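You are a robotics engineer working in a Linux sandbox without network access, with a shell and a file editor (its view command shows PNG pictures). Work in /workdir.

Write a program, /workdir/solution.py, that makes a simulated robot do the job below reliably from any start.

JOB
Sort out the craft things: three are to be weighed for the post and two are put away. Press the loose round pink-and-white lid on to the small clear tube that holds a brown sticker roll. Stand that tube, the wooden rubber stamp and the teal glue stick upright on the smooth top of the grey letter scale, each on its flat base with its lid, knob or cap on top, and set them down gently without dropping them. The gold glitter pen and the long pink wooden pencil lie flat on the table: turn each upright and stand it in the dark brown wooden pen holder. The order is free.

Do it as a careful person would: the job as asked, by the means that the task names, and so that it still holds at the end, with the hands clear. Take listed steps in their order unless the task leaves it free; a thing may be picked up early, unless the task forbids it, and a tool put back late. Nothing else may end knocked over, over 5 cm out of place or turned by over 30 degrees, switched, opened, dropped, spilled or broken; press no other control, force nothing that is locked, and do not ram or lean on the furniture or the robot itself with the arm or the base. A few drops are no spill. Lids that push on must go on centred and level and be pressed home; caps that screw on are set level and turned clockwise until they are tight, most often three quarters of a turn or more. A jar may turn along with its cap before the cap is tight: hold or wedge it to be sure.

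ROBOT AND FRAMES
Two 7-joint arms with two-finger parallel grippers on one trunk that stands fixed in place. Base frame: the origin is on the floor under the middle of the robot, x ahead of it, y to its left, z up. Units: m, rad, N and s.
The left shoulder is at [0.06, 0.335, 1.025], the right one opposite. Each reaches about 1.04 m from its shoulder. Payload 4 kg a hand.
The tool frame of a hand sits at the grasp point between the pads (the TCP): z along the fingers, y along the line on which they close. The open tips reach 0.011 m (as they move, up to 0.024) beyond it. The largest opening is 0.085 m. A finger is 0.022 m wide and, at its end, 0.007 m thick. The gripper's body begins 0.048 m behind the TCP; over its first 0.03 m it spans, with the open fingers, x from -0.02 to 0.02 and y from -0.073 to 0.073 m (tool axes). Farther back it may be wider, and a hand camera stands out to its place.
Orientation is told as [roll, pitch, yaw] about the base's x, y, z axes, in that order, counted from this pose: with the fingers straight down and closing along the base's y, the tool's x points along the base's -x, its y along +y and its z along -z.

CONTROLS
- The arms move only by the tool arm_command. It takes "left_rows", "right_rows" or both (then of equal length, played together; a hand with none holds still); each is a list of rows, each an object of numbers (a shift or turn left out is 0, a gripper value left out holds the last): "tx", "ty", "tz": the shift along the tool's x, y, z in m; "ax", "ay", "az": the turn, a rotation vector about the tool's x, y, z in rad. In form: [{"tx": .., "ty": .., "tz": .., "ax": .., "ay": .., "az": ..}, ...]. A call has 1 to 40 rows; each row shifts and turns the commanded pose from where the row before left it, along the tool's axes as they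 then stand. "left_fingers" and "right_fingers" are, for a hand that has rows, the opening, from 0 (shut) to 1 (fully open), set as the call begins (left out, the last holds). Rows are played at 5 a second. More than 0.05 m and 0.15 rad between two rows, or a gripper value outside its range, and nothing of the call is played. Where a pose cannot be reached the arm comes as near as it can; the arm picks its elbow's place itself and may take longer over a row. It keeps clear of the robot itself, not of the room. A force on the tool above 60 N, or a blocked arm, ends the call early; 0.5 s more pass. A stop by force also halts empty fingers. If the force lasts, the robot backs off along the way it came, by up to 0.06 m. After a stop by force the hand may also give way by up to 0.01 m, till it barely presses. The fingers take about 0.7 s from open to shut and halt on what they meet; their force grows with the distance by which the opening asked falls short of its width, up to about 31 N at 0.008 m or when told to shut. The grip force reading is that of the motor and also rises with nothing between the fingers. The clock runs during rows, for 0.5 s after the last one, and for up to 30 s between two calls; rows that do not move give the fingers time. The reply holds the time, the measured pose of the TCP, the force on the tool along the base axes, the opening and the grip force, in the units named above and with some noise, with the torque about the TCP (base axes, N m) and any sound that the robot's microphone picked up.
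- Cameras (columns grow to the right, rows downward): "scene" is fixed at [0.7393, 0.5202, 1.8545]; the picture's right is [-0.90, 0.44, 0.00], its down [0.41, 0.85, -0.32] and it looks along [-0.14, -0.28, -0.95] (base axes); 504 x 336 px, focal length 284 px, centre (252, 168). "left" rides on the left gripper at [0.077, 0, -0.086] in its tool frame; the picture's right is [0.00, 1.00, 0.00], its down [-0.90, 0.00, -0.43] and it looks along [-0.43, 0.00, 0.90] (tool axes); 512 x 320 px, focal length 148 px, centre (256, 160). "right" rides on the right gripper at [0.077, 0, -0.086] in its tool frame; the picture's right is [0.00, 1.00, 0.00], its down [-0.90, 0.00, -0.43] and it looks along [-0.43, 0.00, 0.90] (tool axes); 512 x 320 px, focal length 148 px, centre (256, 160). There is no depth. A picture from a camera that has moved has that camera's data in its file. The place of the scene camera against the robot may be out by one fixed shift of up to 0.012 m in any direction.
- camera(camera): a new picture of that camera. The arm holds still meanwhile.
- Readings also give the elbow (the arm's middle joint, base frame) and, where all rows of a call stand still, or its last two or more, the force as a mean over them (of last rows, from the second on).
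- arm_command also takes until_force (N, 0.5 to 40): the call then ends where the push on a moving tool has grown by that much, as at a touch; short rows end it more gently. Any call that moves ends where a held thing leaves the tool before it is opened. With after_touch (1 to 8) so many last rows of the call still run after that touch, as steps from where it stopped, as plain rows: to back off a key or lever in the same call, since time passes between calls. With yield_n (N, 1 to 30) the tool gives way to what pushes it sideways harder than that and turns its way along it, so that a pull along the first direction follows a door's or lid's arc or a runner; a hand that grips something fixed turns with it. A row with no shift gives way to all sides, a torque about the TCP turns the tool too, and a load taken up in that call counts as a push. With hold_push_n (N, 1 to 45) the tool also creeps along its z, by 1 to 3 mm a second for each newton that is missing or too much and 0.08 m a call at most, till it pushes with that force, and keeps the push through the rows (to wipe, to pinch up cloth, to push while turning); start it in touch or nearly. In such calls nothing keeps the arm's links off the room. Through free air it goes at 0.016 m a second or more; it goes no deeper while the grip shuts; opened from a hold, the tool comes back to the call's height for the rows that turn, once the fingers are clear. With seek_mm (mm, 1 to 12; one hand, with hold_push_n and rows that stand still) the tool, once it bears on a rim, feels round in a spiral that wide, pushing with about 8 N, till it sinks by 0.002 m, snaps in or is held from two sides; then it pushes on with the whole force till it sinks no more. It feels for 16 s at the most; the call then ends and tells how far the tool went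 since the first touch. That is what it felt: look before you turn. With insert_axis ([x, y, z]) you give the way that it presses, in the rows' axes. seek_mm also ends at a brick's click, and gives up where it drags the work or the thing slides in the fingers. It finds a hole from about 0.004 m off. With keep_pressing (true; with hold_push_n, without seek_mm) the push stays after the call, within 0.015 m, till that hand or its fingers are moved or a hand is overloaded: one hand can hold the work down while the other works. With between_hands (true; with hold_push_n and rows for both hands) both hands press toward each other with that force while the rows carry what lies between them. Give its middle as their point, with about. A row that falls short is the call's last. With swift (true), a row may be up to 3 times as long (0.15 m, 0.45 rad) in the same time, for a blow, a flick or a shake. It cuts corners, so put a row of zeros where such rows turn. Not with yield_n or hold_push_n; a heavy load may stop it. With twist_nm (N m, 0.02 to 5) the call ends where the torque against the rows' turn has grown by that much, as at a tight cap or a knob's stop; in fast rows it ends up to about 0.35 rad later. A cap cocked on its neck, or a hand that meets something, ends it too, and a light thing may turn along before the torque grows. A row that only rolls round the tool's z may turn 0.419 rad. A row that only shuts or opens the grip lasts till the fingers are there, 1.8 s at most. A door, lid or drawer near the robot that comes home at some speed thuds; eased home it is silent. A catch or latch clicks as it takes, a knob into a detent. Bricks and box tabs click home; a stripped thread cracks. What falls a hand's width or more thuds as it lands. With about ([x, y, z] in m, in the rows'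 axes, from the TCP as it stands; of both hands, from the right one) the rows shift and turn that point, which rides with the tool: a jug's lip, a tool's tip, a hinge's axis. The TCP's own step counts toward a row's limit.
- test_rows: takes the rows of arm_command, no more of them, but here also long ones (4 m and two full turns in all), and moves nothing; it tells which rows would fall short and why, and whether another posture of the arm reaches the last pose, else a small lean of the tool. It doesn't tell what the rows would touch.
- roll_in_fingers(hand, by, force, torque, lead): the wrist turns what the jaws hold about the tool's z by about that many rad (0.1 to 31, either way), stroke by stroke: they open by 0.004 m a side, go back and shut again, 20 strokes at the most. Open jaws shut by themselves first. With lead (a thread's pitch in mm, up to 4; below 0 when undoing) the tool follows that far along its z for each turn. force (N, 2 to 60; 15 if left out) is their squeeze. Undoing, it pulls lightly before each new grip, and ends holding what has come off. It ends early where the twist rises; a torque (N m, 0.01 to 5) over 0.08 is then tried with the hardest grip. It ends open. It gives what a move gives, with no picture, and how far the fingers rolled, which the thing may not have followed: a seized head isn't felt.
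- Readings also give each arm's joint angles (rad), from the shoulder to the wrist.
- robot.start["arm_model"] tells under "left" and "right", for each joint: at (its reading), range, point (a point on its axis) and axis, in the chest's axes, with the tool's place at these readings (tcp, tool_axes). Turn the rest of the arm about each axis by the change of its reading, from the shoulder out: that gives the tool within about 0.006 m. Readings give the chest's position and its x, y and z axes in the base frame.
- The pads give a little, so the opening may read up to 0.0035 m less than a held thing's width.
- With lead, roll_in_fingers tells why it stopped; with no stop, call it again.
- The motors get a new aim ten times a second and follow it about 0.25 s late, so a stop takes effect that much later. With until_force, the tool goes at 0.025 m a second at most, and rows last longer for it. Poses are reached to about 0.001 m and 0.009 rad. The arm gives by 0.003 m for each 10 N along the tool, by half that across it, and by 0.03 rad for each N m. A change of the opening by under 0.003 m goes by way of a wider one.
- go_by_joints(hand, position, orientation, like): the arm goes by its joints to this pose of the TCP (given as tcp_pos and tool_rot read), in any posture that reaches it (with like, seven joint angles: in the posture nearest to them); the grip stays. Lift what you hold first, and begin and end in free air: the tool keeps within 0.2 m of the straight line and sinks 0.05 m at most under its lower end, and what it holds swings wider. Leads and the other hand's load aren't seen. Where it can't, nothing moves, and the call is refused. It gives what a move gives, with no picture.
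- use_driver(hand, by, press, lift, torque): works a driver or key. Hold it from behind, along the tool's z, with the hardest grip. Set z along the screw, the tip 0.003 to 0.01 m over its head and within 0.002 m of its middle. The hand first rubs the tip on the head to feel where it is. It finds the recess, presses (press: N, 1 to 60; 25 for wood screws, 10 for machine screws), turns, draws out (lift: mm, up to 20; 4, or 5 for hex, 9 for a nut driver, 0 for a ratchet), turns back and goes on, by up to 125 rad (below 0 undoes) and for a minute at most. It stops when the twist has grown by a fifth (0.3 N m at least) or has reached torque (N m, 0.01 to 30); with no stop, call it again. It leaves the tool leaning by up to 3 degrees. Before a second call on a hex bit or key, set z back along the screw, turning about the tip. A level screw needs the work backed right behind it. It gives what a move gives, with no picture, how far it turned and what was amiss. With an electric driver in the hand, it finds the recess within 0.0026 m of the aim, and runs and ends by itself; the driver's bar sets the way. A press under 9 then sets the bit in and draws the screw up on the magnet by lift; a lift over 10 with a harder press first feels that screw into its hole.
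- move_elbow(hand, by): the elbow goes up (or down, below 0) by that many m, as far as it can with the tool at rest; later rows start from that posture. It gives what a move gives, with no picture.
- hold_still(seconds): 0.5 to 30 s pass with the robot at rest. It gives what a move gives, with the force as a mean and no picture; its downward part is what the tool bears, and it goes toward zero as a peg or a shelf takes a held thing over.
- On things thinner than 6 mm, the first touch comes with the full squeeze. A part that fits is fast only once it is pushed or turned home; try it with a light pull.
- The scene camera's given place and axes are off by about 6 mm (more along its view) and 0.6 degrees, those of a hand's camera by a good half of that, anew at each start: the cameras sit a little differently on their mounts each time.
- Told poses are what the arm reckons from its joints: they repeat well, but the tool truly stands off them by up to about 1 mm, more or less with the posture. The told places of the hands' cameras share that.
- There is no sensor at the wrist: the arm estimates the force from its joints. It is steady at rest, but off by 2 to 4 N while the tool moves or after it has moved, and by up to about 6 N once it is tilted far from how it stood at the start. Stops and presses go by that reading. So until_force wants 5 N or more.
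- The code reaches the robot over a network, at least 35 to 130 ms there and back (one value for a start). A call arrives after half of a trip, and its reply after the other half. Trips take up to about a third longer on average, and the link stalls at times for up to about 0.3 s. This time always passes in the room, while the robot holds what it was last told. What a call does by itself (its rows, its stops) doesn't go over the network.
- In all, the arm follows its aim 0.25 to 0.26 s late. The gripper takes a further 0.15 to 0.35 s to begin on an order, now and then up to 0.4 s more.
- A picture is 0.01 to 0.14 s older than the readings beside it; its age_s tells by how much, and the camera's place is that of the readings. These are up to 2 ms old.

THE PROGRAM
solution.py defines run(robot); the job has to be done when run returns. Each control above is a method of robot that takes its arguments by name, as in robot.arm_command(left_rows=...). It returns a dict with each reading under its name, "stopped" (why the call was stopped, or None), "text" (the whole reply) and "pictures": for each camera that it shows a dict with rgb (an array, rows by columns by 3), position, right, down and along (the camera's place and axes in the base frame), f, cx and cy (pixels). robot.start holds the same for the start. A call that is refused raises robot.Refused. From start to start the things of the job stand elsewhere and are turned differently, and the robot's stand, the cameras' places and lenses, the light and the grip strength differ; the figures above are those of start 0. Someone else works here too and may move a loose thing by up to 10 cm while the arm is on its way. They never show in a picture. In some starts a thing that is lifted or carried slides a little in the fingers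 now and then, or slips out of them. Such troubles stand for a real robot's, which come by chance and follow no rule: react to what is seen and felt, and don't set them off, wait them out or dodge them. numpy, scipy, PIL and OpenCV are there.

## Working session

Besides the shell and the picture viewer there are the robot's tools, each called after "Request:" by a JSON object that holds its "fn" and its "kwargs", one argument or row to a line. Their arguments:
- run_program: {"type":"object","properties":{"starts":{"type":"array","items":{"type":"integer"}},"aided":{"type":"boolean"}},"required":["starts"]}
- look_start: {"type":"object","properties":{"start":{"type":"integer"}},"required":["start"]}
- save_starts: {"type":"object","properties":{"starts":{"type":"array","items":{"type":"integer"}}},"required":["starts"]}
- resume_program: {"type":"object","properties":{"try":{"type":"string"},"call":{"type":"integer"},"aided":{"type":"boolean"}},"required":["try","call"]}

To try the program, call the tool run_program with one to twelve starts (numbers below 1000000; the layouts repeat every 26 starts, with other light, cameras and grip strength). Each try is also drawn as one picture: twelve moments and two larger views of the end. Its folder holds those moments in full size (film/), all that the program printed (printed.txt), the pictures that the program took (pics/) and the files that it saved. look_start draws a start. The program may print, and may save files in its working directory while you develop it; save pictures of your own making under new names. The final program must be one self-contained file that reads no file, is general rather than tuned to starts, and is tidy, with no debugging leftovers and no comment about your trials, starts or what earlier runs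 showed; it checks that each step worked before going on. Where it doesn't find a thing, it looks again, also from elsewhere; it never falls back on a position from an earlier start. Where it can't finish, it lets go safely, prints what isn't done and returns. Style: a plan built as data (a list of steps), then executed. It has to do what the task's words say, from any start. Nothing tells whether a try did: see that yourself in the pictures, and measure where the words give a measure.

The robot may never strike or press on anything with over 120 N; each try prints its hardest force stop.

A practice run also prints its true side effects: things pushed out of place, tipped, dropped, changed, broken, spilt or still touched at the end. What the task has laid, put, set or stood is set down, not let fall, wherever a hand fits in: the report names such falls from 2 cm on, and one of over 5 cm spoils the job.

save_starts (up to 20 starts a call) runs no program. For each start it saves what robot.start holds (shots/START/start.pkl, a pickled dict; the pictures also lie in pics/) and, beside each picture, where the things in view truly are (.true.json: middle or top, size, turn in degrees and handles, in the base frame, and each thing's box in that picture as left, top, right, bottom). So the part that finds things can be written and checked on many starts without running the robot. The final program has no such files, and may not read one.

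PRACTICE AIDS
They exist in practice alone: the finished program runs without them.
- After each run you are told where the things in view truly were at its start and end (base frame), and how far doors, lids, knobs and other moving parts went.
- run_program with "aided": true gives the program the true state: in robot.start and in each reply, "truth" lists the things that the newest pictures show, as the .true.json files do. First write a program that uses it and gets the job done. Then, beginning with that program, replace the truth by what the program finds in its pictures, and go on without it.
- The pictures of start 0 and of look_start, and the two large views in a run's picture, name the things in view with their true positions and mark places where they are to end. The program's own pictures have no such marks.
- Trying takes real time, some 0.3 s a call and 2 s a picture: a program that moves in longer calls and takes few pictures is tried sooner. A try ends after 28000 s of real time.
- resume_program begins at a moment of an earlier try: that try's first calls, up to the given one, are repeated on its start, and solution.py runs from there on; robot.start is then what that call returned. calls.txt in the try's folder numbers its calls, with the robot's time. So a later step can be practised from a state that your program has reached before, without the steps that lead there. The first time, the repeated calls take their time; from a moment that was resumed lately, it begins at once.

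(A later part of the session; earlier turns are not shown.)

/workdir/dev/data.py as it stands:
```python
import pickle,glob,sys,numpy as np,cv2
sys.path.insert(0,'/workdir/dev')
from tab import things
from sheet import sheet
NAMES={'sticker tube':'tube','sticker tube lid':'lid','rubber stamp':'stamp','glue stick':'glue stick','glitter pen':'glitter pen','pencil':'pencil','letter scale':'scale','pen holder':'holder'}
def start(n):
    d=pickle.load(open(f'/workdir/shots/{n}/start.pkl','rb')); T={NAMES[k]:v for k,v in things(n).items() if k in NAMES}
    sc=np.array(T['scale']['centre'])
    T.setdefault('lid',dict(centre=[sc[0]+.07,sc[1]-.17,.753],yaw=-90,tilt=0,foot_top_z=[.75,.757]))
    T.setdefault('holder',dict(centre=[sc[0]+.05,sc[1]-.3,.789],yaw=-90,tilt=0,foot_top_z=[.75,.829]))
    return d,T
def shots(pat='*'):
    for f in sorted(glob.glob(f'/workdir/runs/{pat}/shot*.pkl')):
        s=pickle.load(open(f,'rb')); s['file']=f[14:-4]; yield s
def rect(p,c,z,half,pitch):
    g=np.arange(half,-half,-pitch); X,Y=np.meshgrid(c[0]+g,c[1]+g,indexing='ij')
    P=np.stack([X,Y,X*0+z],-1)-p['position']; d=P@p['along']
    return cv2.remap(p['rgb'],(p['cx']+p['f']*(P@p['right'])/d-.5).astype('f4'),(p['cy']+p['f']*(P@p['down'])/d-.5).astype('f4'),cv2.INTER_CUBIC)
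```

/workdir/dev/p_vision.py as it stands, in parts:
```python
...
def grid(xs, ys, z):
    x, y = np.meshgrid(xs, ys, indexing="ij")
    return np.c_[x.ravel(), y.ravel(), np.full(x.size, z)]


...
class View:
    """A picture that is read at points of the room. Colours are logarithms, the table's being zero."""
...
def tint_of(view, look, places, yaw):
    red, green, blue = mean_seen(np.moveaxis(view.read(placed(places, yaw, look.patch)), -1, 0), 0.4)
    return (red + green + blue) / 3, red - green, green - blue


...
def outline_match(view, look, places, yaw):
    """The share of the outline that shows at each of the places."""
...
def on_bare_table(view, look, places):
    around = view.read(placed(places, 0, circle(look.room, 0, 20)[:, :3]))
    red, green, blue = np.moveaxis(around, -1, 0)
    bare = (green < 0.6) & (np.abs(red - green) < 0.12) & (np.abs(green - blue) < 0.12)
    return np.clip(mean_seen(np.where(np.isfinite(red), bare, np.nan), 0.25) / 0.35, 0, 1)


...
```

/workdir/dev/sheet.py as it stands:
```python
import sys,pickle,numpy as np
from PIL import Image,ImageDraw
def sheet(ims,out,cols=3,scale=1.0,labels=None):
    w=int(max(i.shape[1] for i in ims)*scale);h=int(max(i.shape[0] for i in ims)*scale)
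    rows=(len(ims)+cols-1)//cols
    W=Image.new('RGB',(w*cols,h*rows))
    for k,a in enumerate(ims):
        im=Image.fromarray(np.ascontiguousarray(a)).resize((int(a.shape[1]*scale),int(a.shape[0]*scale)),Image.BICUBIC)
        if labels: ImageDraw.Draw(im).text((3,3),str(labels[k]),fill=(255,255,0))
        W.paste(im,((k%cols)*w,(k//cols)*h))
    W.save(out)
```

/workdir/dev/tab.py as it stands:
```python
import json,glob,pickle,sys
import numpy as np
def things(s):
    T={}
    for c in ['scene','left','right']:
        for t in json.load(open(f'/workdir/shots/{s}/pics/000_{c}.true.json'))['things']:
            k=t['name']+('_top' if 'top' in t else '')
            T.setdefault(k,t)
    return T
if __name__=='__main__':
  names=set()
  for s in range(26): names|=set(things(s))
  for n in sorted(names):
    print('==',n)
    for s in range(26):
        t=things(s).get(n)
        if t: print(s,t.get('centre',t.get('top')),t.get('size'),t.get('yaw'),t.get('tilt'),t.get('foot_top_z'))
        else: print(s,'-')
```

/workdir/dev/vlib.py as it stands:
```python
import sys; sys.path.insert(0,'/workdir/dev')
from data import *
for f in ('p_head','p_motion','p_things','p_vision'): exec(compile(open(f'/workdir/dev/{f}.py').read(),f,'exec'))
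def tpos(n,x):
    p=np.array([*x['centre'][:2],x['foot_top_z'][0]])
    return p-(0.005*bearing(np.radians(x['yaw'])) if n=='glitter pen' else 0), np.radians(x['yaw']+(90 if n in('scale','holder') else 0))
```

Request:
{"fn": "run_program", "kwargs": {
  "starts": [6,7,8,9,10,11,13,14,15,16],
  "aided": true
}}

```text
start 6: the program ran to its end; ended at 187 s after 133 calls; force stops 0; side effects: none; picture: runs/010_start6/film.png
truly, at the start (base frame, m): sticker tube middle [0.6, -0.07, 0.776], turned -90.0 degrees; rubber stamp middle [0.513, 0.284, 0.789], turned 60.0 degrees; letter scale pan top [0.648, 0.1, 0.768], turned -90.0 degrees; glue stick middle [0.661, 0.397, 0.798], turned -6.0 degrees; glitter pen middle [0.581, -0.366, 0.756], turned -76.0 degrees; pen holder top [0.68, -0.2, 0.753], turned -90.0 degrees; pencil middle [0.682, 0.61, 0.754], turned -104.0 degrees; book charm pen middle [0.688, -0.209, 0.828], turned -160.0 degrees; gel pen middle [0.69, -0.233, 0.824], turned 170.0 degrees; sticker roll middle [0.6, -0.07, 0.776], turned -90.0 degrees; pen holder middle [0.68, -0.2, 0.789], turned -90.0 degrees; letter scale tare button middle [0.544, 0.045, 0.769], slid to -0.0 (shut 0.0, open 0.002); sticker tube lid middle [0.7, -0.07, 0.753], turned -90.0 degrees; letter scale middle [0.63, 0.1, 0.759], turned -90.0 degrees; bear sticky note pack middle [0.826, -0.18, 0.752], turned -90.0 degrees; wrapped craft mat middle [0.831, -0.089, 0.751], turned -91.0 degrees
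truly, at the end (base frame, m): sticker tube middle [0.649, 0.058, 0.794], turned -83.0 degrees; rubber stamp middle [0.675, 0.122, 0.807], turned 48.0 degrees; letter scale pan top [0.648, 0.1, 0.768], turned -90.0 degrees; glue stick middle [0.61, 0.13, 0.816], turned -32.0 degrees; glitter pen middle [0.688, -0.172, 0.821], turned -172.0 degrees; pen holder top [0.68, -0.2, 0.753], turned -90.0 degrees; pencil middle [0.698, -0.186, 0.846], turned -176.0 degrees
truly, parts that move: letter scale tare button slides from 0 (shut) to 2 (open) mm: -0 at the start, -0 to -0 on the way, -0 at the end; pen button slides from 0 (shut) to 4 (open) mm: -0 at the start, -0 to -0 on the way, -0 at the end; stapler arm turns from 0 (shut) to 9 (open) degrees: -0 at the start, -0 to -0 on the way, -0 at the end; top pedestal drawer slides from 0 (shut) to 455 (open) mm: 0 at the start, 0 to 0 on the way, 0 at the end

start 7: the program ran to its end; ended at 181 s after 136 calls; force stops 0; side effects: none; picture: runs/010_start7/film.png
truly, at the start (base frame, m): sticker tube middle [0.65, -0.12, 0.776], turned -90.0 degrees; rubber stamp middle [0.652, 0.229, 0.789], turned 170.0 degrees; letter scale pan top [0.698, 0.05, 0.768], turned -90.0 degrees; glue stick middle [0.571, 0.231, 0.798], turned -142.0 degrees; glitter pen middle [0.568, -0.237, 0.756], turned -137.0 degrees; pen holder top [0.73, -0.25, 0.753], turned -90.0 degrees; pencil middle [0.654, 0.439, 0.754], turned 34.0 degrees; sticker roll middle [0.65, -0.12, 0.776], turned -90.0 degrees; book charm pen middle [0.738, -0.26, 0.828], turned -160.0 degrees; gel pen middle [0.74, -0.283, 0.824], turned 170.0 degrees; pen holder middle [0.73, -0.25, 0.789], turned -90.0 degrees; letter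 scale tare button middle [0.594, -0.005, 0.769], slid to -0.0 (shut 0.0, open 0.002); sticker tube lid middle [0.75, -0.12, 0.753], turned -90.0 degrees; letter scale middle [0.68, 0.05, 0.759], turned -90.0 degrees; bear sticky note pack middle [0.876, -0.23, 0.752], turned -90.0 degrees
truly, at the end (base frame, m): sticker tube middle [0.7, 0.008, 0.794], turned -82.0 degrees; rubber stamp middle [0.726, 0.071, 0.807], turned 159.0 degrees; letter scale pan top [0.698, 0.05, 0.768], turned -90.0 degrees; glue stick middle [0.66, 0.079, 0.816], turned -154.0 degrees; glitter pen middle [0.737, -0.221, 0.821], turned -169.0 degrees; pen holder top [0.73, -0.25, 0.753], turned -90.0 degrees; pencil middle [0.748, -0.237, 0.846], turned -4.0 degrees
truly, parts that move: letter scale tare button slides from 0 (shut) to 2 (open) mm: -0 at the start, -0 to -0 on the way, -0 at the end; pen button slides from 0 (shut) to 4 (open) mm: -0 at the start, -0 to -0 on the way, -0 at the end; stapler arm turns from 0 (shut) to 9 (open) degrees: -0 at the start, -0 to -0 on the way, -0 at the end

start 8: the program ran to its end; ended at 196 s after 137 calls; force stops 0; side effects: none; picture: runs/010_start8/film.png
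truly, at the start (base frame, m): sticker tube middle [0.65, -0.17, 0.776], turned -90.0 degrees; rubber stamp middle [0.553, 0.148, 0.789], turned -13.0 degrees; letter scale pan top [0.698, 0.0, 0.768], turned -90.0 degrees; glue stick middle [0.625, 0.241, 0.798], turned -95.0 degrees; glitter pen middle [0.599, -0.334, 0.756], turned -142.0 degrees; pen holder top [0.73, -0.3, 0.753], turned -90.0 degrees; pencil middle [0.718, 0.519, 0.754], turned -123.0 degrees; sticker roll middle [0.65, -0.17, 0.776], turned -90.0 degrees; letter scale tare button middle [0.594, -0.055, 0.769], slid to -0.0 (shut 0.0, open 0.002); book charm pen middle [0.738, -0.309, 0.828], turned -160.0 degrees; gel pen middle [0.74, -0.333, 0.824], turned 170.0 degrees; letter scale middle [0.68, 0.0, 0.759], turned -90.0 degrees; pen holder middle [0.73, -0.3, 0.789], turned -90.0 degrees; sticker tube lid middle [0.75, -0.17, 0.753], turned -90.0 degrees
truly, at the end (base frame, m): sticker tube middle [0.698, -0.042, 0.794], turned -81.0 degrees; rubber stamp middle [0.726, 0.021, 0.807], turned -17.0 degrees; letter scale pan top [0.698, 0.0, 0.768], turned -90.0 degrees; glue stick middle [0.66, 0.031, 0.816], turned -113.0 degrees; glitter pen middle [0.738, -0.274, 0.821], turned 180.0 degrees; pen holder top [0.73, -0.3, 0.753], turned -90.0 degrees; pencil middle [0.748, -0.287, 0.847], turned 1.0 degrees
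truly, parts that move: letter scale tare button slides from 0 (shut) to 2 (open) mm: -0 at the start, -0 to -0 on the way, -0 at the end; pen button slides from 0 (shut) to 4 (open) mm: -0 at the start, -0 to -0 on the way, -0 at the end; stapler arm turns from 0 (shut) to 9 (open) degrees: -0 at the start, -0 to -0 on the way, -0 at the end; top pedestal drawer slides from 0 (shut) to 455 (open) mm: 0 at the start, 0 to 0 on the way, 0 at the end

start 9: the program ran to its end; ended at 209 s after 146 calls; force stops 0; side effects: none; picture: runs/010_start9/film.png
truly, at the start (base frame, m): sticker tube middle [0.6, -0.12, 0.776], turned -90.0 degrees; rubber stamp middle [0.639, 0.386, 0.789], turned 176.0 degrees; letter scale pan top [0.648, 0.05, 0.768], turned -90.0 degrees; glue stick middle [0.709, 0.179, 0.798], turned 165.0 degrees; glitter pen middle [0.555, -0.213, 0.756], turned -48.0 degrees; pen holder top [0.68, -0.25, 0.753], turned -90.0 degrees; pencil middle [0.58, 0.526, 0.754], turned 125.0 degrees; sticker roll middle [0.6, -0.12, 0.776], turned -90.0 degrees; book charm pen middle [0.688, -0.26, 0.828], turned -160.0 degrees; gel pen middle [0.69, -0.283, 0.824], turned 170.0 degrees; letter scale tare button middle [0.544, -0.005, 0.769], slid to -0.0 (shut 0.0, open 0.002); pen holder middle [0.68, -0.25, 0.789], turned -90.0 degrees; sticker tube lid middle [0.7, -0.12, 0.753], turned -90.0 degrees; letter scale middle [0.63, 0.05, 0.759], turned -90.0 degrees; wrapped craft mat middle [0.831, -0.139, 0.751], turned -91.0 degrees; bear sticky note pack middle [0.826, -0.23, 0.752], turned -90.0 degrees
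truly, at the end (base frame, m): sticker tube middle [0.648, 0.008, 0.794], turned -81.0 degrees; rubber stamp middle [0.676, 0.071, 0.807], turned 148.0 degrees; letter scale pan top [0.648, 0.05, 0.768], turned -90.0 degrees; glue stick middle [0.61, 0.081, 0.816], turned 154.0 degrees; glitter pen middle [0.687, -0.22, 0.821], turned -169.0 degrees; pen holder top [0.68, -0.25, 0.753], turned -90.0 degrees; pencil middle [0.698, -0.237, 0.847], turned -179.0 degrees; gel pen middle [0.69, -0.283, 0.824], turned 169.0 degrees
truly, parts that move: letter scale tare button slides from 0 (shut) to 2 (open) mm: -0 at the start, -0 to -0 on the way, -0 at the end; pen button slides from 0 (shut) to 4 (open) mm: -0 at the start, -0 to -0 on the way, -0 at the end; stapler arm turns from 0 (shut) to 9 (open) degrees: -0 at the start, -0 to -0 on the way, -0 at the end

start 10: the program ran to its end; ended at 201 s after 137 calls; force stops 0; side effects: none; picture: runs/010_start10/film.png
truly, at the start (base frame, m): sticker tube middle [0.65, -0.17, 0.776], turned -90.0 degrees; rubber stamp middle [0.691, 0.235, 0.789], turned 28.0 degrees; letter scale pan top [0.698, 0.0, 0.768], turned -90.0 degrees; glue stick middle [0.783, 0.287, 0.798], turned 172.0 degrees; glitter pen middle [0.603, -0.292, 0.756], turned 67.0 degrees; pen holder top [0.73, -0.3, 0.753], turned -90.0 degrees; pencil middle [0.72, 0.479, 0.754], turned -99.0 degrees; sticker roll middle [0.65, -0.17, 0.776], turned -90.0 degrees; letter scale tare button middle [0.594, -0.055, 0.769], slid to -0.0 (shut 0.0, open 0.002); book charm pen middle [0.738, -0.31, 0.828], turned -160.0 degrees; gel pen middle [0.74, -0.333, 0.824], turned 170.0 degrees; pen holder middle [0.73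, -0.3, 0.789], turned -90.0 degrees; letter scale middle [0.68, 0.0, 0.759], turned -90.0 degrees; sticker tube lid middle [0.75, -0.17, 0.753], turned -90.0 degrees
truly, at the end (base frame, m): sticker tube middle [0.698, -0.042, 0.794], turned -81.0 degrees; rubber stamp middle [0.726, 0.022, 0.807], turned 11.0 degrees; letter scale pan top [0.698, 0.0, 0.768], turned -90.0 degrees; glue stick middle [0.66, 0.031, 0.816], turned 149.0 degrees; glitter pen middle [0.738, -0.274, 0.821], turned 180.0 degrees; pen holder top [0.73, -0.3, 0.753], turned -90.0 degrees; pencil middle [0.748, -0.287, 0.847], turned 180.0 degrees
truly, parts that move: letter scale tare button slides from 0 (shut) to 2 (open) mm: -0 at the start, -0 to -0 on the way, -0 at the end; pen button slides from 0 (shut) to 4 (open) mm: -0 at the start, -0 to -0 on the way, -0 at the end; stapler arm turns from 0 (shut) to 9 (open) degrees: -0 at the start, -0 to -0 on the way, -0 at the end; print key slides from 0 (shut) to 2 (open) mm: -0 at the start, -0 to -0 on the way, -0 at the end; top pedestal drawer slides from 0 (shut) to 455 (open) mm: 0 at the start, 0 to 0 on the way, 0 at the end; printer power key slides from 0 (shut) to 2 (open) mm: -0 at the start, -0 to -0 on the way, -0 at the end

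start 11: the program ran to its end; ended at 183 s after 134 calls; force stops 0; side effects: none; picture: runs/010_start11/film.png
truly, at the start (base frame, m): sticker tube middle [0.6, -0.12, 0.776], turned -90.0 degrees; rubber stamp middle [0.74, 0.183, 0.789], turned -72.0 degrees; letter scale pan top [0.648, 0.05, 0.768], turned -90.0 degrees; glue stick middle [0.728, 0.324, 0.798], turned 39.0 degrees; glitter pen middle [0.582, -0.226, 0.756], turned -94.0 degrees; pen holder top [0.68, -0.25, 0.753], turned -90.0 degrees; pencil middle [0.642, 0.474, 0.754], turned 81.0 degrees; sticker roll middle [0.6, -0.12, 0.776], turned -90.0 degrees; book charm pen middle [0.688, -0.26, 0.828], turned -160.0 degrees; gel pen middle [0.69, -0.283, 0.824], turned 170.0 degrees; pen holder middle [0.68, -0.25, 0.789], turned -90.0 degrees; letter scale tare button middle [0.544, -0.005, 0.769], slid to -0.0 (shut 0.0, open 0.002); sticker tube lid middle [0.7, -0.12, 0.753], turned -90.0 degrees; letter scale middle [0.63, 0.05, 0.759], turned -90.0 degrees; bear sticky note pack middle [0.826, -0.23, 0.752], turned -90.0 degrees; wrapped craft mat middle [0.831, -0.139, 0.751], turned -91.0 degrees
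truly, at the end (base frame, m): sticker tube middle [0.648, 0.008, 0.794], turned -81.0 degrees; rubber stamp middle [0.677, 0.072, 0.807], turned -83.0 degrees; letter scale pan top [0.648, 0.05, 0.768], turned -90.0 degrees; glue stick middle [0.611, 0.081, 0.816], turned 14.0 degrees; glitter pen middle [0.687, -0.221, 0.821], turned -170.0 degrees; pen holder top [0.68, -0.25, 0.753], turned -90.0 degrees; pencil middle [0.698, -0.237, 0.846], turned 4.0 degrees; gel pen middle [0.69, -0.283, 0.824], turned 169.0 degrees
truly, parts that move: letter scale tare button slides from 0 (shut) to 2 (open) mm: -0 at the start, -0 to -0 on the way, -0 at the end; pen button slides from 0 (shut) to 4 (open) mm: -0 at the start, -0 to -0 on the way, -0 at the end; stapler arm turns from 0 (shut) to 9 (open) degrees: -0 at the start, -0 to -0 on the way, -0 at the end

start 13: the program ran to its end; ended at 204 s after 149 calls; force stops 0; side effects: none; picture: runs/010_start13/film.png
truly, at the start (base frame, m): sticker tube middle [0.65, -0.07, 0.776], turned -90.0 degrees; rubber stamp middle [0.728, 0.407, 0.789], turned -57.0 degrees; letter scale pan top [0.698, 0.1, 0.768], turned -90.0 degrees; glue stick middle [0.696, 0.267, 0.798], turned -22.0 degrees; glitter pen middle [0.58, -0.287, 0.756], turned -131.0 degrees; pen holder top [0.73, -0.2, 0.753], turned -90.0 degrees; pencil middle [0.639, 0.614, 0.754], turned -172.0 degrees; sticker roll middle [0.65, -0.07, 0.776], turned -90.0 degrees; book charm pen middle [0.738, -0.21, 0.828], turned -160.0 degrees; gel pen middle [0.74, -0.233, 0.824], turned 170.0 degrees; pen holder middle [0.73, -0.2, 0.789], turned -90.0 degrees; letter scale tare button middle [0.594, 0.045, 0.769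], slid to -0.0 (shut 0.0, open 0.002); sticker tube lid middle [0.75, -0.07, 0.753], turned -90.0 degrees; letter scale middle [0.68, 0.1, 0.759], turned -90.0 degrees; bear sticky note pack middle [0.876, -0.18, 0.752], turned -90.0 degrees; wrapped craft mat middle [0.881, -0.089, 0.751], turned -91.0 degrees
truly, at the end (base frame, m): sticker tube middle [0.699, 0.058, 0.794], turned -83.0 degrees; rubber stamp middle [0.726, 0.121, 0.807], turned -81.0 degrees; letter scale pan top [0.698, 0.1, 0.768], turned -90.0 degrees; glue stick middle [0.661, 0.129, 0.816], turned -35.0 degrees; glitter pen middle [0.737, -0.17, 0.821], turned -169.0 degrees; pen holder top [0.73, -0.2, 0.753], turned -90.0 degrees; pencil middle [0.748, -0.186, 0.846], turned -178.0 degrees
truly, parts that move: letter scale tare button slides from 0 (shut) to 2 (open) mm: -0 at the start, -0 to -0 on the way, -0 at the end; pen button slides from 0 (shut) to 4 (open) mm: -0 at the start, -0 to -0 on the way, -0 at the end; stapler arm turns from 0 (shut) to 9 (open) degrees: -0 at the start, -0 to -0 on the way, -0 at the end

start 14: the program ran to its end; ended at 193 s after 139 calls; force stops 0; side effects: none; picture: runs/010_start14/film.png
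truly, at the start (base frame, m): sticker tube middle [0.65, -0.12, 0.776], turned -90.0 degrees; rubber stamp middle [0.784, 0.379, 0.789], turned -147.0 degrees; letter scale pan top [0.698, 0.05, 0.768], turned -90.0 degrees; glue stick middle [0.619, 0.173, 0.798], turned -158.0 degrees; glitter pen middle [0.692, -0.387, 0.756], turned 54.0 degrees; pen holder top [0.73, -0.25, 0.753], turned -90.0 degrees; pencil middle [0.573, 0.455, 0.754], turned -90.0 degrees; letter scale tare button middle [0.594, -0.005, 0.769], slid to -0.0 (shut 0.0, open 0.002); letter scale middle [0.68, 0.05, 0.759], turned -90.0 degrees; book charm pen middle [0.738, -0.26, 0.828], turned -160.0 degrees; sticker roll middle [0.65, -0.12, 0.776], turned -90.0 degrees; gel pen middle [0.74, -0.283, 0.824], turned 170.0 degrees; pen holder middle [0.73, -0.25, 0.789], turned -90.0 degrees; sticker tube lid middle [0.75, -0.12, 0.753], turned -90.0 degrees
truly, at the end (base frame, m): sticker tube middle [0.699, 0.007, 0.794], turned -82.0 degrees; rubber stamp middle [0.726, 0.073, 0.807], turned -172.0 degrees; letter scale pan top [0.698, 0.05, 0.768], turned -90.0 degrees; glue stick middle [0.66, 0.079, 0.816], turned -165.0 degrees; glitter pen middle [0.737, -0.22, 0.821], turned -170.0 degrees; pen holder top [0.73, -0.25, 0.753], turned -90.0 degrees; pencil middle [0.748, -0.237, 0.846], turned 179.0 degrees
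truly, parts that move: letter scale tare button slides from 0 (shut) to 2 (open) mm: -0 at the start, -0 to -0 on the way, -0 at the end; pen button slides from 0 (shut) to 4 (open) mm: -0 at the start, -0 to -0 on the way, -0 at the end; stapler arm turns from 0 (shut) to 9 (open) degrees: -0 at the start, -0 to -0 on the way, -0 at the end

start 15: the program ran to its end; ended at 192 s after 137 calls; force stops 0; side effects: none; picture: runs/010_start15/film.png
truly, at the start (base frame, m): sticker tube middle [0.65, -0.17, 0.776], turned -90.0 degrees; rubber stamp middle [0.756, 0.309, 0.789], turned 37.0 degrees; letter scale pan top [0.698, 0.0, 0.768], turned -90.0 degrees; glue stick middle [0.538, 0.403, 0.798], turned -95.0 degrees; glitter pen middle [0.622, -0.427, 0.756], turned 120.0 degrees; pen holder top [0.73, -0.3, 0.753], turned -90.0 degrees; pencil middle [0.694, 0.399, 0.754], turned 96.0 degrees; sticker roll middle [0.65, -0.17, 0.776], turned -90.0 degrees; letter scale tare button middle [0.594, -0.055, 0.769], slid to -0.0 (shut 0.0, open 0.002); book charm pen middle [0.738, -0.31, 0.828], turned -160.0 degrees; gel pen middle [0.74, -0.333, 0.824], turned 170.0 degrees; pen holder middle [0.73, -0.3, 0.789], turned -90.0 degrees; sticker tube lid middle [0.75, -0.17, 0.753], turned -90.0 degrees; letter scale middle [0.68, 0.0, 0.759], turned -90.0 degrees
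truly, at the end (base frame, m): sticker tube middle [0.699, -0.042, 0.794], turned -81.0 degrees; rubber stamp middle [0.727, 0.021, 0.807], turned 14.0 degrees; letter scale pan top [0.698, 0.0, 0.768], turned -90.0 degrees; glue stick middle [0.66, 0.03, 0.816], turned -130.0 degrees; glitter pen middle [0.738, -0.274, 0.821], turned -180.0 degrees; pen holder top [0.73, -0.3, 0.753], turned -90.0 degrees; pencil middle [0.748, -0.286, 0.846], turned 4.0 degrees
truly, parts that move: letter scale tare button slides from 0 (shut) to 2 (open) mm: -0 at the start, -0 to -0 on the way, -0 at the end; pen button slides from 0 (shut) to 4 (open) mm: -0 at the start, -0 to -0 on the way, -0 at the end; stapler arm turns from 0 (shut) to 9 (open) degrees: -0 at the start, -0 to -0 on the way, -0 at the end

start 16: the program ran to its end; ended at 210 s after 140 calls; force stops 0; side effects: none; picture: runs/010_start16/film.png
truly, at the start (base frame, m): sticker tube middle [0.65, -0.07, 0.776], turned -90.0 degrees; rubber stamp middle [0.793, 0.41, 0.789], turned -57.0 degrees; letter scale pan top [0.698, 0.1, 0.768], turned -90.0 degrees; glue stick middle [0.625, 0.506, 0.798], turned 6.0 degrees; glitter pen middle [0.561, -0.376, 0.756], turned -62.0 degrees; pen holder top [0.73, -0.2, 0.753], turned -90.0 degrees; pencil middle [0.792, 0.584, 0.754], turned -72.0 degrees; letter scale tare button middle [0.594, 0.045, 0.769], slid to -0.0 (shut 0.0, open 0.002); letter scale middle [0.68, 0.1, 0.759], turned -90.0 degrees
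truly, at the end (base frame, m): sticker tube middle [0.699, 0.058, 0.794], turned -83.0 degrees; rubber stamp middle [0.726, 0.122, 0.807], turned -81.0 degrees; letter scale pan top [0.698, 0.1, 0.768], turned -90.0 degrees; glue stick middle [0.661, 0.129, 0.816], turned -29.0 degrees; glitter pen middle [0.738, -0.171, 0.821], turned -172.0 degrees; pen holder top [0.73, -0.2, 0.753], turned -90.0 degrees
truly, parts that move: letter scale tare button slides from 0 (shut) to 2 (open) mm: -0 at the start, -0 to -0 on the way, -0 at the end; pen button slides from 0 (shut) to 4 (open) mm: -0 at the start, -0 to -0 on the way, -0 at the end; stapler arm turns from 0 (shut) to 9 (open) degrees: -0 at the start, -0 to -0 on the way, -0 at the end; top pedestal drawer slides from 0 (shut) to 455 (open) mm: 0 at the start, 0 to 0 on the way, 0 at the end
```

```bash
cd /workdir/runs; for d in 010_*; do echo == $d; grep -v -E "^(stand|press the)" $d/out.txt | grep -v -E "touched True|press heard: snap" | cut -c1-200; grep ODD $d/notes.txt | cut -c1-170; done
```

```text
== 010_start10
   short by 0.0037 False [-4.1 -1.6 -1.3]
   short by 0.0017 False [ 1.6 -2.  -0.2]
    released 146.6 gap 0.0537 unseen 
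== 010_start11
   short by 0.0036 False [2.4 0.2 1.5]
   short by 0.0019 False [0.6 1.  3.5]
== 010_start13
   MOVED glitter pen [0.58, -0.287, 0.756] [0.638, -0.304, 0.756] 0 seen at close glitter pen
   MOVED glitter pen [0.638, -0.304, 0.756] [0.651, -0.307, 0.756] 0 seen at survey None
   short by 0.0012 False [ 2.6  5.2 -2.7]
   short by 0.0034 False [ 0.6 -1.4 -2.5]
== 010_start14
   short by 0.0024 False [-1.5 -0.3 -7.7]
   short by 0.0016 False [1.5 2.3 3.9]
== 010_start15
   short by 0.0037 False [-0.2 -2.2 -0.7]
   short by 0.0035 False [3.6 1.  2. ]
== 010_start16
   short by 0.0015 False [1.1 2.5 0.6]
   short by 0.001 False [-0.3  2.3 -0.4]
== 010_start6
   short by 0.0042 False [-0.5  3.4  2.3]
   short by 0.0034 False [-4.6 -0.3 -2.5]
== 010_start7
   short by 0.004 False [ 0.1  0.5 -2. ]
   short by 0.0035 False [ 0.1 -0.2 -2.7]
== 010_start8
   short by 0.0012 False [ 0.6  3.1 -1.3]
   short by 0.0035 False [0.4 5.5 0.7]
== 010_start9
   MOVED glitter pen [0.555, -0.213, 0.756] [0.558, -0.275, 0.756] 0 seen at close glitter pen
   MOVED glitter pen [0.558, -0.275, 0.756] [0.559, -0.291, 0.756] 0 seen at survey None
   short by 0.0018 False [1.8 0.2 4. ]
   short by 0.0043 False [-1.2  0.9 -1.2]
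```

```bash
cd /workdir/runs; python - <<'E'
import glob,re,numpy as np
for f in sorted(glob.glob('0*/notes.txt')):
    out=[];v0=None
    for l in open(f):
        m=re.search(r'^(ODD)? ?(.*?) (gripped|check|above|pressed|released) ([\d.]+) gap ([\d.]+) in tool \[(.*?)\].*tilt (\d+)',l)
        if not m: continue
        v=np.array(m.group(6).split(),float)
        if m.group(3)=='gripped': v0=v; out.append([m.group(2).strip()[:5],0,0])
        elif m.group(3)!='released': out[-1][1]=max(out[-1][1],round(float(np.linalg.norm(v-v0)),1)); out[-1][2]=max(out[-1][2],int(m.group(7))) if out[-1][0] not in('glitt','penci') else 0
    print(f[:-10],' '.join(f'{a}:{b}/{c}' for a,b,c in out))
E
cat 010_start13/notes.txt | cut -c1-140 | head -40
```

```text
008_start0 glitt:1.4/0 penci:1.0/0
008_start12 glitt:1.3/0 penci:1.0/0 lid:1.0/1 tube:0.6/0 stamp:1.2/1 glue :1.0/0
008_start2 glitt:0.7/0 penci:0.9/0 lid:1.1/0 tube:0.7/0 stamp:0.7/0 glue :0.9/0
008_start4 glitt:1.1/0 penci:0.6/0 lid:1.1/0 tube:0.7/0 stamp:1.0/0 glue :1.0/0
008_start5 glitt:1.2/0 penci:1.6/0 lid:0.7/1 tube:0.7/0 stamp:1.0/0 glue :0.7/0
010_start10 glitt:0.9/0 penci:1.1/0 lid:1.2/0 tube:1.1/0 stamp:0.5/1 glue :1.4/0
010_start11 glitt:1.8/0 penci:2.7/0 lid:0.6/1 tube:1.1/0 stamp:0.9/1 glue :0.8/0
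010_start13 glitt:1.1/0 penci:1.3/0 lid:1.7/0 tube:1.0/0 stamp:0.8/0 glue :1.2/0
010_start14 glitt:0.9/0 penci:2.3/0 lid:0.9/0 tube:0.7/0 stamp:0.7/1 glue :0.9/0
010_start15 glitt:1.3/0 penci:0.8/0 lid:0.9/0 tube:0.8/1 stamp:0.6/0 glue :1.3/0
010_start16 glitt:0.8/0 penci:2.7/0 lid:0.8/0 tube:0.9/0 stamp:0.9/1 glue :1.2/0
010_start6 glitt:0.9/0 penci:1.6/0 lid:0.7/0 tube:0.6/0 stamp:0.5/0 glue :1.0/1
010_start7 glitt:1.1/0 penci:1.4/0 lid:1.3/0 tube:0.7/0 stamp:0.7/0 glue :0.8/0
010_start8 glitt:1.0/0 penci:2.7/0 lid:0.6/0 tube:0.8/0 stamp:1.0/1 glue :1.3/0
010_start9 glitt:1.5/0 penci:1.2/0 lid:1.0/0 tube:1.1/0 stamp:0.6/0 glue :1.0/0
 glitter pen gripped 37.8 gap 0.0108 in tool [-28.   -0.1  13.1] [0.65, -0.307, 0.756] tilt 0 yaw -134.0  j [1.478, 0.145, 0.588, 0.744]
 glitter pen check 39.3 gap 0.0108 in tool [-28.1   0.4  13.2] [0.651, -0.308, 0.786] tilt 0 yaw -134.0  j [1.461, 0.133, 0.653, 0.744]
 glitter pen check 45.2 gap 0.0105 in tool [-27.1   0.2  12.6] [0.711, -0.179, 0.923] tilt 83 yaw 180.0  j [2.107, -0.051, -1.874, 0.159]
 glitter pen above 46.4 gap 0.0105 in tool [-27.5  -0.3  12.5] [0.741, -0.174, 0.922] tilt 83 yaw -179.0  j [2.016, -0.047, -1.766, 0.161]
 glitter pen check 52.0 gap 0.0105 in tool [-27.8   0.   13. ] [0.728, -0.174, 0.822] tilt 83 yaw 179.0  j [1.902, -0.023, -1.92, 0.134]
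 glitter pen released 55.2 gap 0.0204 in tool [-37.8  -3.1  61.3] [0.737, -0.17, 0.821] tilt 75 yaw -169.0  j [2.018, -0.028, -2.051, 0.133]
 pencil gripped 73.1 gap 0.0069 in tool [-62.5   0.8  20.9] [0.639, 0.614, 0.754] tilt 0 yaw -172.0  j [0.55, -0.377, 1.372, 0.408]
 pencil check 74.5 gap 0.0069 in tool [-62.8  -0.1  20.7] [0.638, 0.615, 0.785] tilt 0 yaw -172.0  j [0.52, -0.368, 1.431, 0.401]
 pencil check 82.5 gap 0.0069 in tool [-63.    0.1  20.7] [0.724, -0.166, 0.952] tilt 85 yaw 179.0  j [1.604, -0.052, -0.747, 1.173]
 pencil above 83.6 gap 0.0069 in tool [-63.3   0.9  20.9] [0.745, -0.188, 0.949] tilt 85 yaw -175.0  j [1.489, -0.044, -0.686, 1.161]
 pencil check 89.2 gap 0.0069 in tool [-63.3   0.   20.2] [0.733, -0.186, 0.852] tilt 85 yaw 179.0  j [1.506, 0.166, -0.766, 1.134]
 pencil released 92.6 gap 0.0168 in tool [-63.8 -10.   72.2] [0.748, -0.186, 0.846] tilt 76 yaw -178.0  j [1.658, 0.171, -0.838, 1.145]
 lid gripped 114.6 gap 0.0339 in tool [-0.5  0.8 21.3] [0.75, -0.07, 0.754] tilt 0 yaw -90.0  j [0.56, 0.007, 1.232, 0.007]
 lid check 115.8 gap 0.0339 in tool [-1.1 -0.3 22.5] [0.75, -0.069, 0.773] tilt 0 yaw -90.0  j [0.534, 0.007, 1.274, 0.007]
 lid check 117.8 gap 0.0339 in tool [-0.5  0.2 21.7] [0.65, -0.071, 0.825] tilt 0 yaw -90.0  j [1.121, 0.019, 1.028, -0.058]
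 lid pressed 124.5 gap 0.0339 in tool [-0.3  0.2 22.1] [0.652, -0.069, 0.805] tilt 0 yaw -90.0 heard: snap j [1.141, 0.021, 0.976, -0.061]
 tube gripped 138.5 gap 0.0333 in tool [-1.3  0.1 11.6] [0.652, -0.069, 0.776] tilt 0 yaw -90.0 heard: pop j [1.635, 0.056, 0.222, -0.042]
 tube check 139.9 gap 0.0333 in tool [-1.8  0.  11.8] [0.652, -0.069, 0.806] tilt 0 yaw -90.0  j [1.621, 0.054, 0.291, -0.04]
 tube check 141.9 gap 0.0333 in tool [-2.   0.1 10.9] [0.697, 0.058, 0.806] tilt 0 yaw -82.0  j [1.19, 0.066, 0.539, -0.033]
 tube check 145.1 gap 0.0333 in tool [-1.7  0.9 11.4] [0.699, 0.058, 0.794] tilt 0 yaw -83.0  j [1.194, 0.066, 0.517, -0.044]
 tube released 149.5 gap 0.0531 in tool [-27.4   0.9  64.6] [0.699, 0.058, 0.794] tilt 0 yaw -83.0  j [1.148, 0.063, 0.641, -0.03]
 stamp gripped 167.2 gap 0.0312 in tool [-9.7  0.8 25.2] [0.728, 0.406, 0.789] tilt 0 yaw -57.0  j [1.487, -1.587, -1.0, 2.185]
 stamp check 168.6 gap 0.0312 in tool [-9.3  0.9 25.9] [0.729, 0.406, 0.819] tilt 0 yaw -57.0  j [1.464, -1.637, -1.047, 2.229]
 stamp check 173.3 gap 0.0312 in tool [-9.9  0.5 25.4] [0.725, 0.121, 0.818] tilt 0 yaw -81.0  j [1.363, -1.644, -1.063, 2.295]
 stamp check 176.3 gap 0.0312 in tool [-9.5  0.4 25.5] [0.726, 0.121, 0.807] tilt 0 yaw -81.0  j [1.367, -1.634, -1.045, 2.286]
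 stamp released 179.8 gap 0.0516 in tool [-35.2   0.8  79.2] [0.726, 0.121, 0.807] tilt 0 yaw -81.0  j [1.312, -1.733, -1.121, 2.363]
 glue stick gripped 191.0 gap 0.0249 in tool [-7.9  0.4 22.4] [0.696, 0.267, 0.798] tilt 0 yaw -22.0  j [1.62, -1.566, -0.983, 2.103]
 glue stick check 192.4 gap 0.0249 in tool [-7.3  0.6 22.7] [0.697, 0.267, 0.828] tilt 0 yaw -22.0  j [1.595, -1.635, -1.011, 2.152]
 glue stick check 194.2 gap 0.0249 in tool [-7.3  0.7 22.6] [0.66, 0.129, 0.828] tilt 0 yaw -35.0  j [1.618, -1.621, -1.028, 2.135]
 glue stick check 197.4 gap 0.0249 in tool [-7.6  0.5 21.2] [0.66, 0.129, 0.817] tilt 0 yaw -35.0  j [1.632, -1.59, -1.007, 2.107]
 glue stick released 200.8 gap 0.0453 in tool [-34.1   0.5  77.1] [0.661, 0.129, 0.816] tilt 0 yaw -35.0  j [1.574, -1.71, -1.086, 2.204]
```

```bash
cd /workdir/runs; grep -h -o "heard: [a-z ,]*" 0*/notes.txt | sort | uniq -c; grep "pop" 0*/notes.txt | cut -c1-170; grep -n -i "heard\|pop\|snap" 010_start13/calls.txt | head; sed -n 78,104p 010_start13/calls.txt | cut -c1-220; cat 010_start13/printed.txt | head
```

```text
      6 heard: pop j 
     14 heard: snap j 
008_start2/notes.txt: tube gripped 122.2 gap 0.0333 in tool [-2.9  0.7 11.8] [0.653, -0.071, 0.776] tilt 0 yaw -91.0 heard: pop j [1.618, 0.175, 0.25, -0.15]
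010_start10/notes.txt: tube check 142.2 gap 0.0337 in tool [-2.3  0.2 10.2] [0.698, -0.042, 0.794] tilt 0 yaw -81.0 heard: pop j [1.401, 0.136, 0.403, -0.098]
010_start13/notes.txt: tube gripped 138.5 gap 0.0333 in tool [-1.3  0.1 11.6] [0.652, -0.069, 0.776] tilt 0 yaw -90.0 heard: pop j [1.635, 0.056, 0.222, -0.042]
010_start16/notes.txt: tube check 145.4 gap 0.0333 in tool [-3.  -0.4 12. ] [0.699, 0.059, 0.794] tilt 0 yaw -83.0 heard: pop j [1.178, 0.103, 0.532, -0.068]
010_start8/notes.txt: tube gripped 132.6 gap 0.0335 in tool [-3.  -0.6 12. ] [0.652, -0.168, 0.776] tilt 0 yaw -90.0 heard: pop j [1.752, 0.176, 0.155, -0.148]
010_start9/notes.txt: tube gripped 143.6 gap 0.0331 in tool [-1.8  0.9 11.7] [0.601, -0.121, 0.776] tilt 0 yaw -90.0 heard: pop j [1.876, 0.143, 0.079, -0.134]
78 117.9 s camera
79 118.8 s arm_command
80 119.6 s arm_command
81 120.3 s arm_command
82 124.5 s arm_command
83 124.5 s camera
84 127.3 s arm_command
85 128.1 s arm_command
86 128.9 s arm_command
87 131.0 s arm_command
88 131.1 s camera
89 133.0 s arm_command
90 133.0 s camera
91 134.4 s arm_command
92 134.4 s camera
93 135.8 s arm_command
94 136.5 s arm_command
95 138.5 s arm_command
96 138.6 s camera
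97 139.9 s arm_command
98 140.0 s camera
99 141.9 s arm_command
100 142.0 s camera
101 145.1 s arm_command
102 145.2 s camera
103 147.2 s arm_command
104 149.5 s arm_command
```

```bash
cd /workdir/dev; cat > t3.py <<'E'
from data import *
import sys
for run in sys.argv[1:]:
  for s in shots(run):
    if s['name'] in('lid','tube') or s['tag']=='survey':
        T=s['truth']; print(s['file'],s['tag'],s['name'],'lid' in s['seen'],T['lid']['centre'],T['lid']['foot_top_z'],T['lid']['tilt'],T['tube']['centre'],T['tube']['foot_top_z'], s['reading'] and s['reading']['right_grasp_force'])
s=list(shots(sys.argv[1]))[-3]; print(s['truth']['lid'],s['truth']['tube'])
E
python t3.py 010_start13 010_start6
```

```text
010_start13/shot000 survey None False [0.75, -0.07, 0.753] [0.75, 0.757] 0 [0.65, -0.07, 0.776] [0.75, 0.802] None
010_start13/shot004 survey None False [0.75, -0.07, 0.753] [0.75, 0.757] 0 [0.65, -0.07, 0.776] [0.75, 0.802] None
010_start13/shot023 find tube True [0.75, -0.07, 0.753] [0.75, 0.757] 0 [0.65, -0.07, 0.776] [0.75, 0.802] 0.0
010_start13/shot024 close tube True [0.75, -0.07, 0.753] [0.75, 0.757] 0 [0.65, -0.07, 0.776] [0.75, 0.802] 0.1
010_start13/shot025 find lid True [0.75, -0.07, 0.753] [0.75, 0.757] 0 [0.65, -0.07, 0.776] [0.75, 0.802] 0.0
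010_start13/shot026 close lid True [0.75, -0.07, 0.753] [0.75, 0.757] 0 [0.65, -0.07, 0.776] [0.75, 0.802] 0.1
010_start13/shot027 gripped lid True [0.75, -0.07, 0.754] [0.75, 0.757] 0 [0.65, -0.07, 0.776] [0.75, 0.802] 42.9
010_start13/shot028 check lid True [0.75, -0.069, 0.773] [0.77, 0.777] 0 [0.65, -0.07, 0.776] [0.75, 0.802] 42.9
010_start13/shot029 check lid True [0.65, -0.071, 0.825] [0.821, 0.828] 0 [0.65, -0.07, 0.776] [0.75, 0.802] 42.8
010_start13/shot030 pressed lid True [0.652, -0.069, 0.805] [0.802, 0.809] 0 [0.651, -0.069, 0.776] [0.749, 0.802] 42.5
010_start13/shot032 find tube True [0.651, -0.069, 0.806] [0.802, 0.809] 0 [0.651, -0.069, 0.776] [0.749, 0.802] 0.1
010_start13/shot033 close tube True [0.651, -0.069, 0.806] [0.802, 0.809] 0 [0.651, -0.069, 0.776] [0.75, 0.802] 0.1
010_start13/shot034 gripped tube True [0.652, -0.069, 0.806] [0.802, 0.809] 0 [0.652, -0.069, 0.776] [0.75, 0.802] 42.3
010_start13/shot035 check tube True [0.652, -0.069, 0.836] [0.833, 0.84] 0 [0.652, -0.069, 0.806] [0.78, 0.832] 43.0
010_start13/shot036 check tube True [0.697, 0.058, 0.835] [0.832, 0.839] 0 [0.697, 0.058, 0.806] [0.78, 0.832] 43.2
010_start13/shot037 check tube True [0.698, 0.059, 0.824] [0.82, 0.827] 0 [0.699, 0.058, 0.794] [0.768, 0.82] 42.6
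010_start13/shot038 released tube True [0.698, 0.059, 0.823] [0.82, 0.827] 0 [0.699, 0.058, 0.794] [0.768, 0.82] 0.1
010_start13/shot055 survey None False [0.698, 0.059, 0.823] [0.82, 0.827] 0 [0.699, 0.058, 0.794] [0.768, 0.82] None
010_start6/shot000 survey None False [0.7, -0.07, 0.753] [0.75, 0.757] 0 [0.6, -0.07, 0.776] [0.75, 0.802] None
010_start6/shot019 find tube True [0.7, -0.07, 0.753] [0.75, 0.757] 0 [0.6, -0.07, 0.776] [0.75, 0.802] 0.1
010_start6/shot020 close tube True [0.7, -0.07, 0.753] [0.75, 0.757] 0 [0.6, -0.07, 0.776] [0.75, 0.802] 0.0
010_start6/shot021 find lid True [0.7, -0.07, 0.753] [0.75, 0.757] 0 [0.6, -0.07, 0.776] [0.75, 0.802] 0.0
010_start6/shot022 close lid True [0.7, -0.07, 0.753] [0.75, 0.757] 0 [0.6, -0.07, 0.776] [0.75, 0.802] 0.1
010_start6/shot023 gripped lid True [0.7, -0.07, 0.754] [0.75, 0.757] 0 [0.6, -0.07, 0.776] [0.75, 0.802] 41.4
010_start6/shot024 check lid True [0.7, -0.07, 0.774] [0.77, 0.777] 0 [0.6, -0.07, 0.776] [0.75, 0.802] 41.6
010_start6/shot025 check lid True [0.6, -0.07, 0.826] [0.822, 0.829] 0 [0.6, -0.07, 0.776] [0.75, 0.802] 41.1
010_start6/shot026 pressed lid True [0.601, -0.07, 0.806] [0.802, 0.809] 0 [0.601, -0.07, 0.776] [0.75, 0.802] 41.5
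010_start6/shot028 find tube True [0.601, -0.07, 0.806] [0.802, 0.809] 0 [0.601, -0.07, 0.776] [0.75, 0.802] 0.1
010_start6/shot029 close tube True [0.601, -0.07, 0.806] [0.802, 0.809] 0 [0.601, -0.07, 0.776] [0.75, 0.802] 0.0
010_start6/shot030 gripped tube True [0.601, -0.069, 0.806] [0.802, 0.809] 0 [0.601, -0.069, 0.776] [0.75, 0.802] 41.9
010_start6/shot031 check tube True [0.601, -0.07, 0.836] [0.832, 0.839] 0 [0.601, -0.07, 0.806] [0.78, 0.832] 41.8
010_start6/shot032 check tube True [0.649, 0.059, 0.836] [0.832, 0.839] 0 [0.649, 0.059, 0.806] [0.78, 0.832] 42.2
010_start6/shot033 check tube True [0.649, 0.058, 0.824] [0.82, 0.827] 0 [0.649, 0.058, 0.794] [0.768, 0.82] 42.0
010_start6/shot034 released tube True [0.649, 0.058, 0.824] [0.82, 0.827] 0 [0.649, 0.058, 0.794] [0.768, 0.82] 0.1
010_start6/shot051 survey None False [0.649, 0.058, 0.824] [0.82, 0.827] 0 [0.649, 0.058, 0.794] [0.768, 0.82] None
{'name': 'sticker tube lid', 'centre': [0.698, 0.059, 0.823], 'size': [0.034, 0.034, 0.007], 'yaw': -83.0, 'tilt': 0, 'foot_top_z': [0.82, 0.827]} {'name': 'sticker tube', 'centre': [0.699, 0.058, 0.794], 'size': [0.033, 0.033, 0.052], 'yaw': -83.0, 'tilt': 0, 'foot_top_z': [0.768, 0.82]}
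```

```bash
cd /workdir/dev; export OMP_NUM_THREADS=1 OPENBLAS_NUM_THREADS=1; cat > t4.py <<'E'
from vlib import *
import collections
np.set_printoptions(linewidth=200,suppress=True)
res=collections.defaultdict(list)
def meas(v,n,x,key):
    p,y=tpos(n,x)
    r=0.012 if key=='scene' else 0.007
    P=grid(np.arange(-r,r+.0001,0.001),np.arange(-r,r+.0001,0.001),0)+p
    o=outline_match(v,LOOKS[n],P,y); b=o.argmax()
    res[n,key].append([o[b],*np.ravel(tint_of(v,LOOKS[n],P[b][None],y)),on_bare_table(v,LOOKS[n],P[b][None])[0],*((P[b]-p)[:2]*1000)])
for s in range(46):
    d,T=start(s); v=View(d['pictures']['scene'])
    for n in LOOKS: meas(v,n,T[n],'scene')
for s in shots('0*'):
    if s['tag'] in('find','close') and s.get('reading'):
        n=s['name']; closed=n=='tube' and s['truth']['lid']['centre'][2]>0.79
        if closed: continue
        v=View(s['pic'],gap=s['reading'][s['cam']+'_finger_gap']); meas(v,n,s['truth'][n],s['tag'])
for k in sorted(res):
    r=np.array(res[k]); print(k,len(r),'min',np.nanmin(r,0).round(2),'med',np.nanmedian(r,0).round(2)[:4],'max',np.nanmax(r,0).round(2)[[1,2,3,5,6]])
E
timeout 500 python t4.py
```

```text
('glitter pen', 'close') 18 min [-0. -0.  0.  0.  1. -7. -7.] med [1.02 0.71 0.13 0.25] max [1.23 0.25 0.33 6.   7.  ]
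('glitter pen', 'find') 18 min [ 0.99  0.78  0.06  0.15  1.   -7.   -3.  ] med [1.03 0.91 0.16 0.22] max [1.24 0.21 0.28 3.   7.  ]
('glitter pen', 'scene') 46 min [  0.04  -0.16  -0.06  -0.06   1.   -12.   -12.  ] med [1.02 1.   0.14 0.22] max [ 1.37  0.23  0.34 12.   12.  ]
('glue stick', 'close') 14 min [ 0.88 -0.19 -0.55 -0.01  1.   -4.   -3.  ] med [ 1.    0.37 -0.46  0.  ] max [ 0.63 -0.38  0.03  2.    5.  ]
('glue stick', 'find') 14 min [ 0.74  0.42 -0.63 -0.02  1.   -4.   -7.  ] med [ 0.95  0.72 -0.47 -0.01] max [ 0.86 -0.4   0.07  3.    4.  ]
('glue stick', 'scene') 46 min [  0.07  -0.28  -0.92  -0.08   1.   -10.   -12.  ] med [ 0.87  0.79 -0.5  -0.02] max [ 1.04 -0.2   0.08 12.   12.  ]
('holder', 'find') 33 min [ 0.61 -0.19  0.17  0.1   1.   -5.   -3.  ] med [0.76 0.04 0.23 0.16] max [0.32 0.28 0.21 5.   4.  ]
('holder', 'scene') 46 min [  0.3   -0.28   0.07   0.06   1.   -12.   -12.  ] med [0.66 0.07 0.23 0.17] max [ 0.36  0.31  0.24 12.   12.  ]
('lid', 'close') 14 min [ 1.01  0.53  0.18  0.13  1.   -4.   -2.  ] med [1.03 0.95 0.24 0.15] max [1.19 0.31 0.19 5.   4.  ]
('lid', 'find') 14 min [ 1.01  0.63  0.2   0.13  1.   -5.   -3.  ] med [1.02 0.9  0.28 0.17] max [1.12 0.35 0.23 4.   4.  ]
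('lid', 'scene') 46 min [  0.26   0.53   0.01   0.03   1.   -12.   -12.  ] med [1.03 1.07 0.21 0.14] max [ 1.3   0.27  0.2  12.   12.  ]
('pencil', 'close') 15 min [ 1.01  0.62 -0.14  0.    1.   -7.   -7.  ] med [1.02 0.87 0.05 0.12] max [1.12 0.26 0.23 7.   6.  ]
('pencil', 'find') 15 min [ 1.01  0.75 -0.11  0.01  1.   -6.   -7.  ] med [1.02 0.99 0.06 0.12] max [1.14 0.24 0.2  5.   6.  ]
('pencil', 'scene') 46 min [  0.04   0.02  -0.07   0.02   1.   -12.   -12.  ] med [1.02 1.15 0.23 0.12] max [ 1.33  0.38  0.19 12.   12.  ]
('scale', 'find') 42 min [ 1.02  0.79 -0.05 -0.03  1.   -7.   -4.  ] med [ 1.02  0.91 -0.01  0.01] max [1.06 0.03 0.05 5.   6.  ]
('scale', 'scene') 46 min [  0.58   0.54  -0.09  -0.04   1.   -12.   -12.  ] med [ 1.02  0.96 -0.04 -0.01] max [ 1.19 -0.01  0.02 12.   12.  ]
('stamp', 'close') 14 min [ 0.85  0.44  0.17  0.3   1.   -3.   -5.  ] med [0.89 0.54 0.24 0.35] max [0.8  0.26 0.38 3.   5.  ]
('stamp', 'find') 14 min [ 0.84  0.63  0.13  0.27  1.   -4.   -3.  ] med [0.97 0.72 0.21 0.33] max [0.92 0.24 0.38 5.   5.  ]
('stamp', 'scene') 46 min [  0.28   0.53   0.12   0.24   1.   -12.   -12.  ] med [0.91 0.8  0.21 0.31] max [ 1.02  0.25  0.38 12.   12.  ]
('tube', 'close') 15 min [ 1.02  0.85 -0.04 -0.03  1.   -5.   -3.  ] med [ 1.02  1.13 -0.01  0.  ] max [1.45 0.05 0.03 4.   5.  ]
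('tube', 'find') 15 min [ 0.91  1.09 -0.04 -0.03  1.   -5.   -2.  ] med [ 1.    1.26 -0.01  0.01] max [1.41 0.08 0.04 4.   5.  ]
('tube', 'scene') 46 min [  0.35   0.11  -0.08  -0.05   1.   -12.   -12.  ] med [ 1.02  1.27 -0.    0.01] max [ 1.57  0.05  0.06 12.   12.  ]
```

```bash
cd /workdir/dev; export OMP_NUM_THREADS=1 OPENBLAS_NUM_THREADS=1; cat > t5.py <<'E'
from vlib import *
ims=[];lab=[]
for run in ['010_start6','010_start9','010_start13','010_start15']:
    S=[s for s in shots(run) if s['cam']=='right' and s['name'] in('lid','tube')]
    for s in (S[0],S[1],S[3],S[5]):
        a=s['pic']['rgb'].astype('f4'); c=a[130:270,166:346]
        c=np.clip(255*(c/255)**0.6,0,255).astype('u1')
        ims.append(c); lab.append(f"{s['tag']} {s['name']}")
sheet(ims,'v.png',4,2.2,lab)
E
python t5.py
```

```text
(no output)
```

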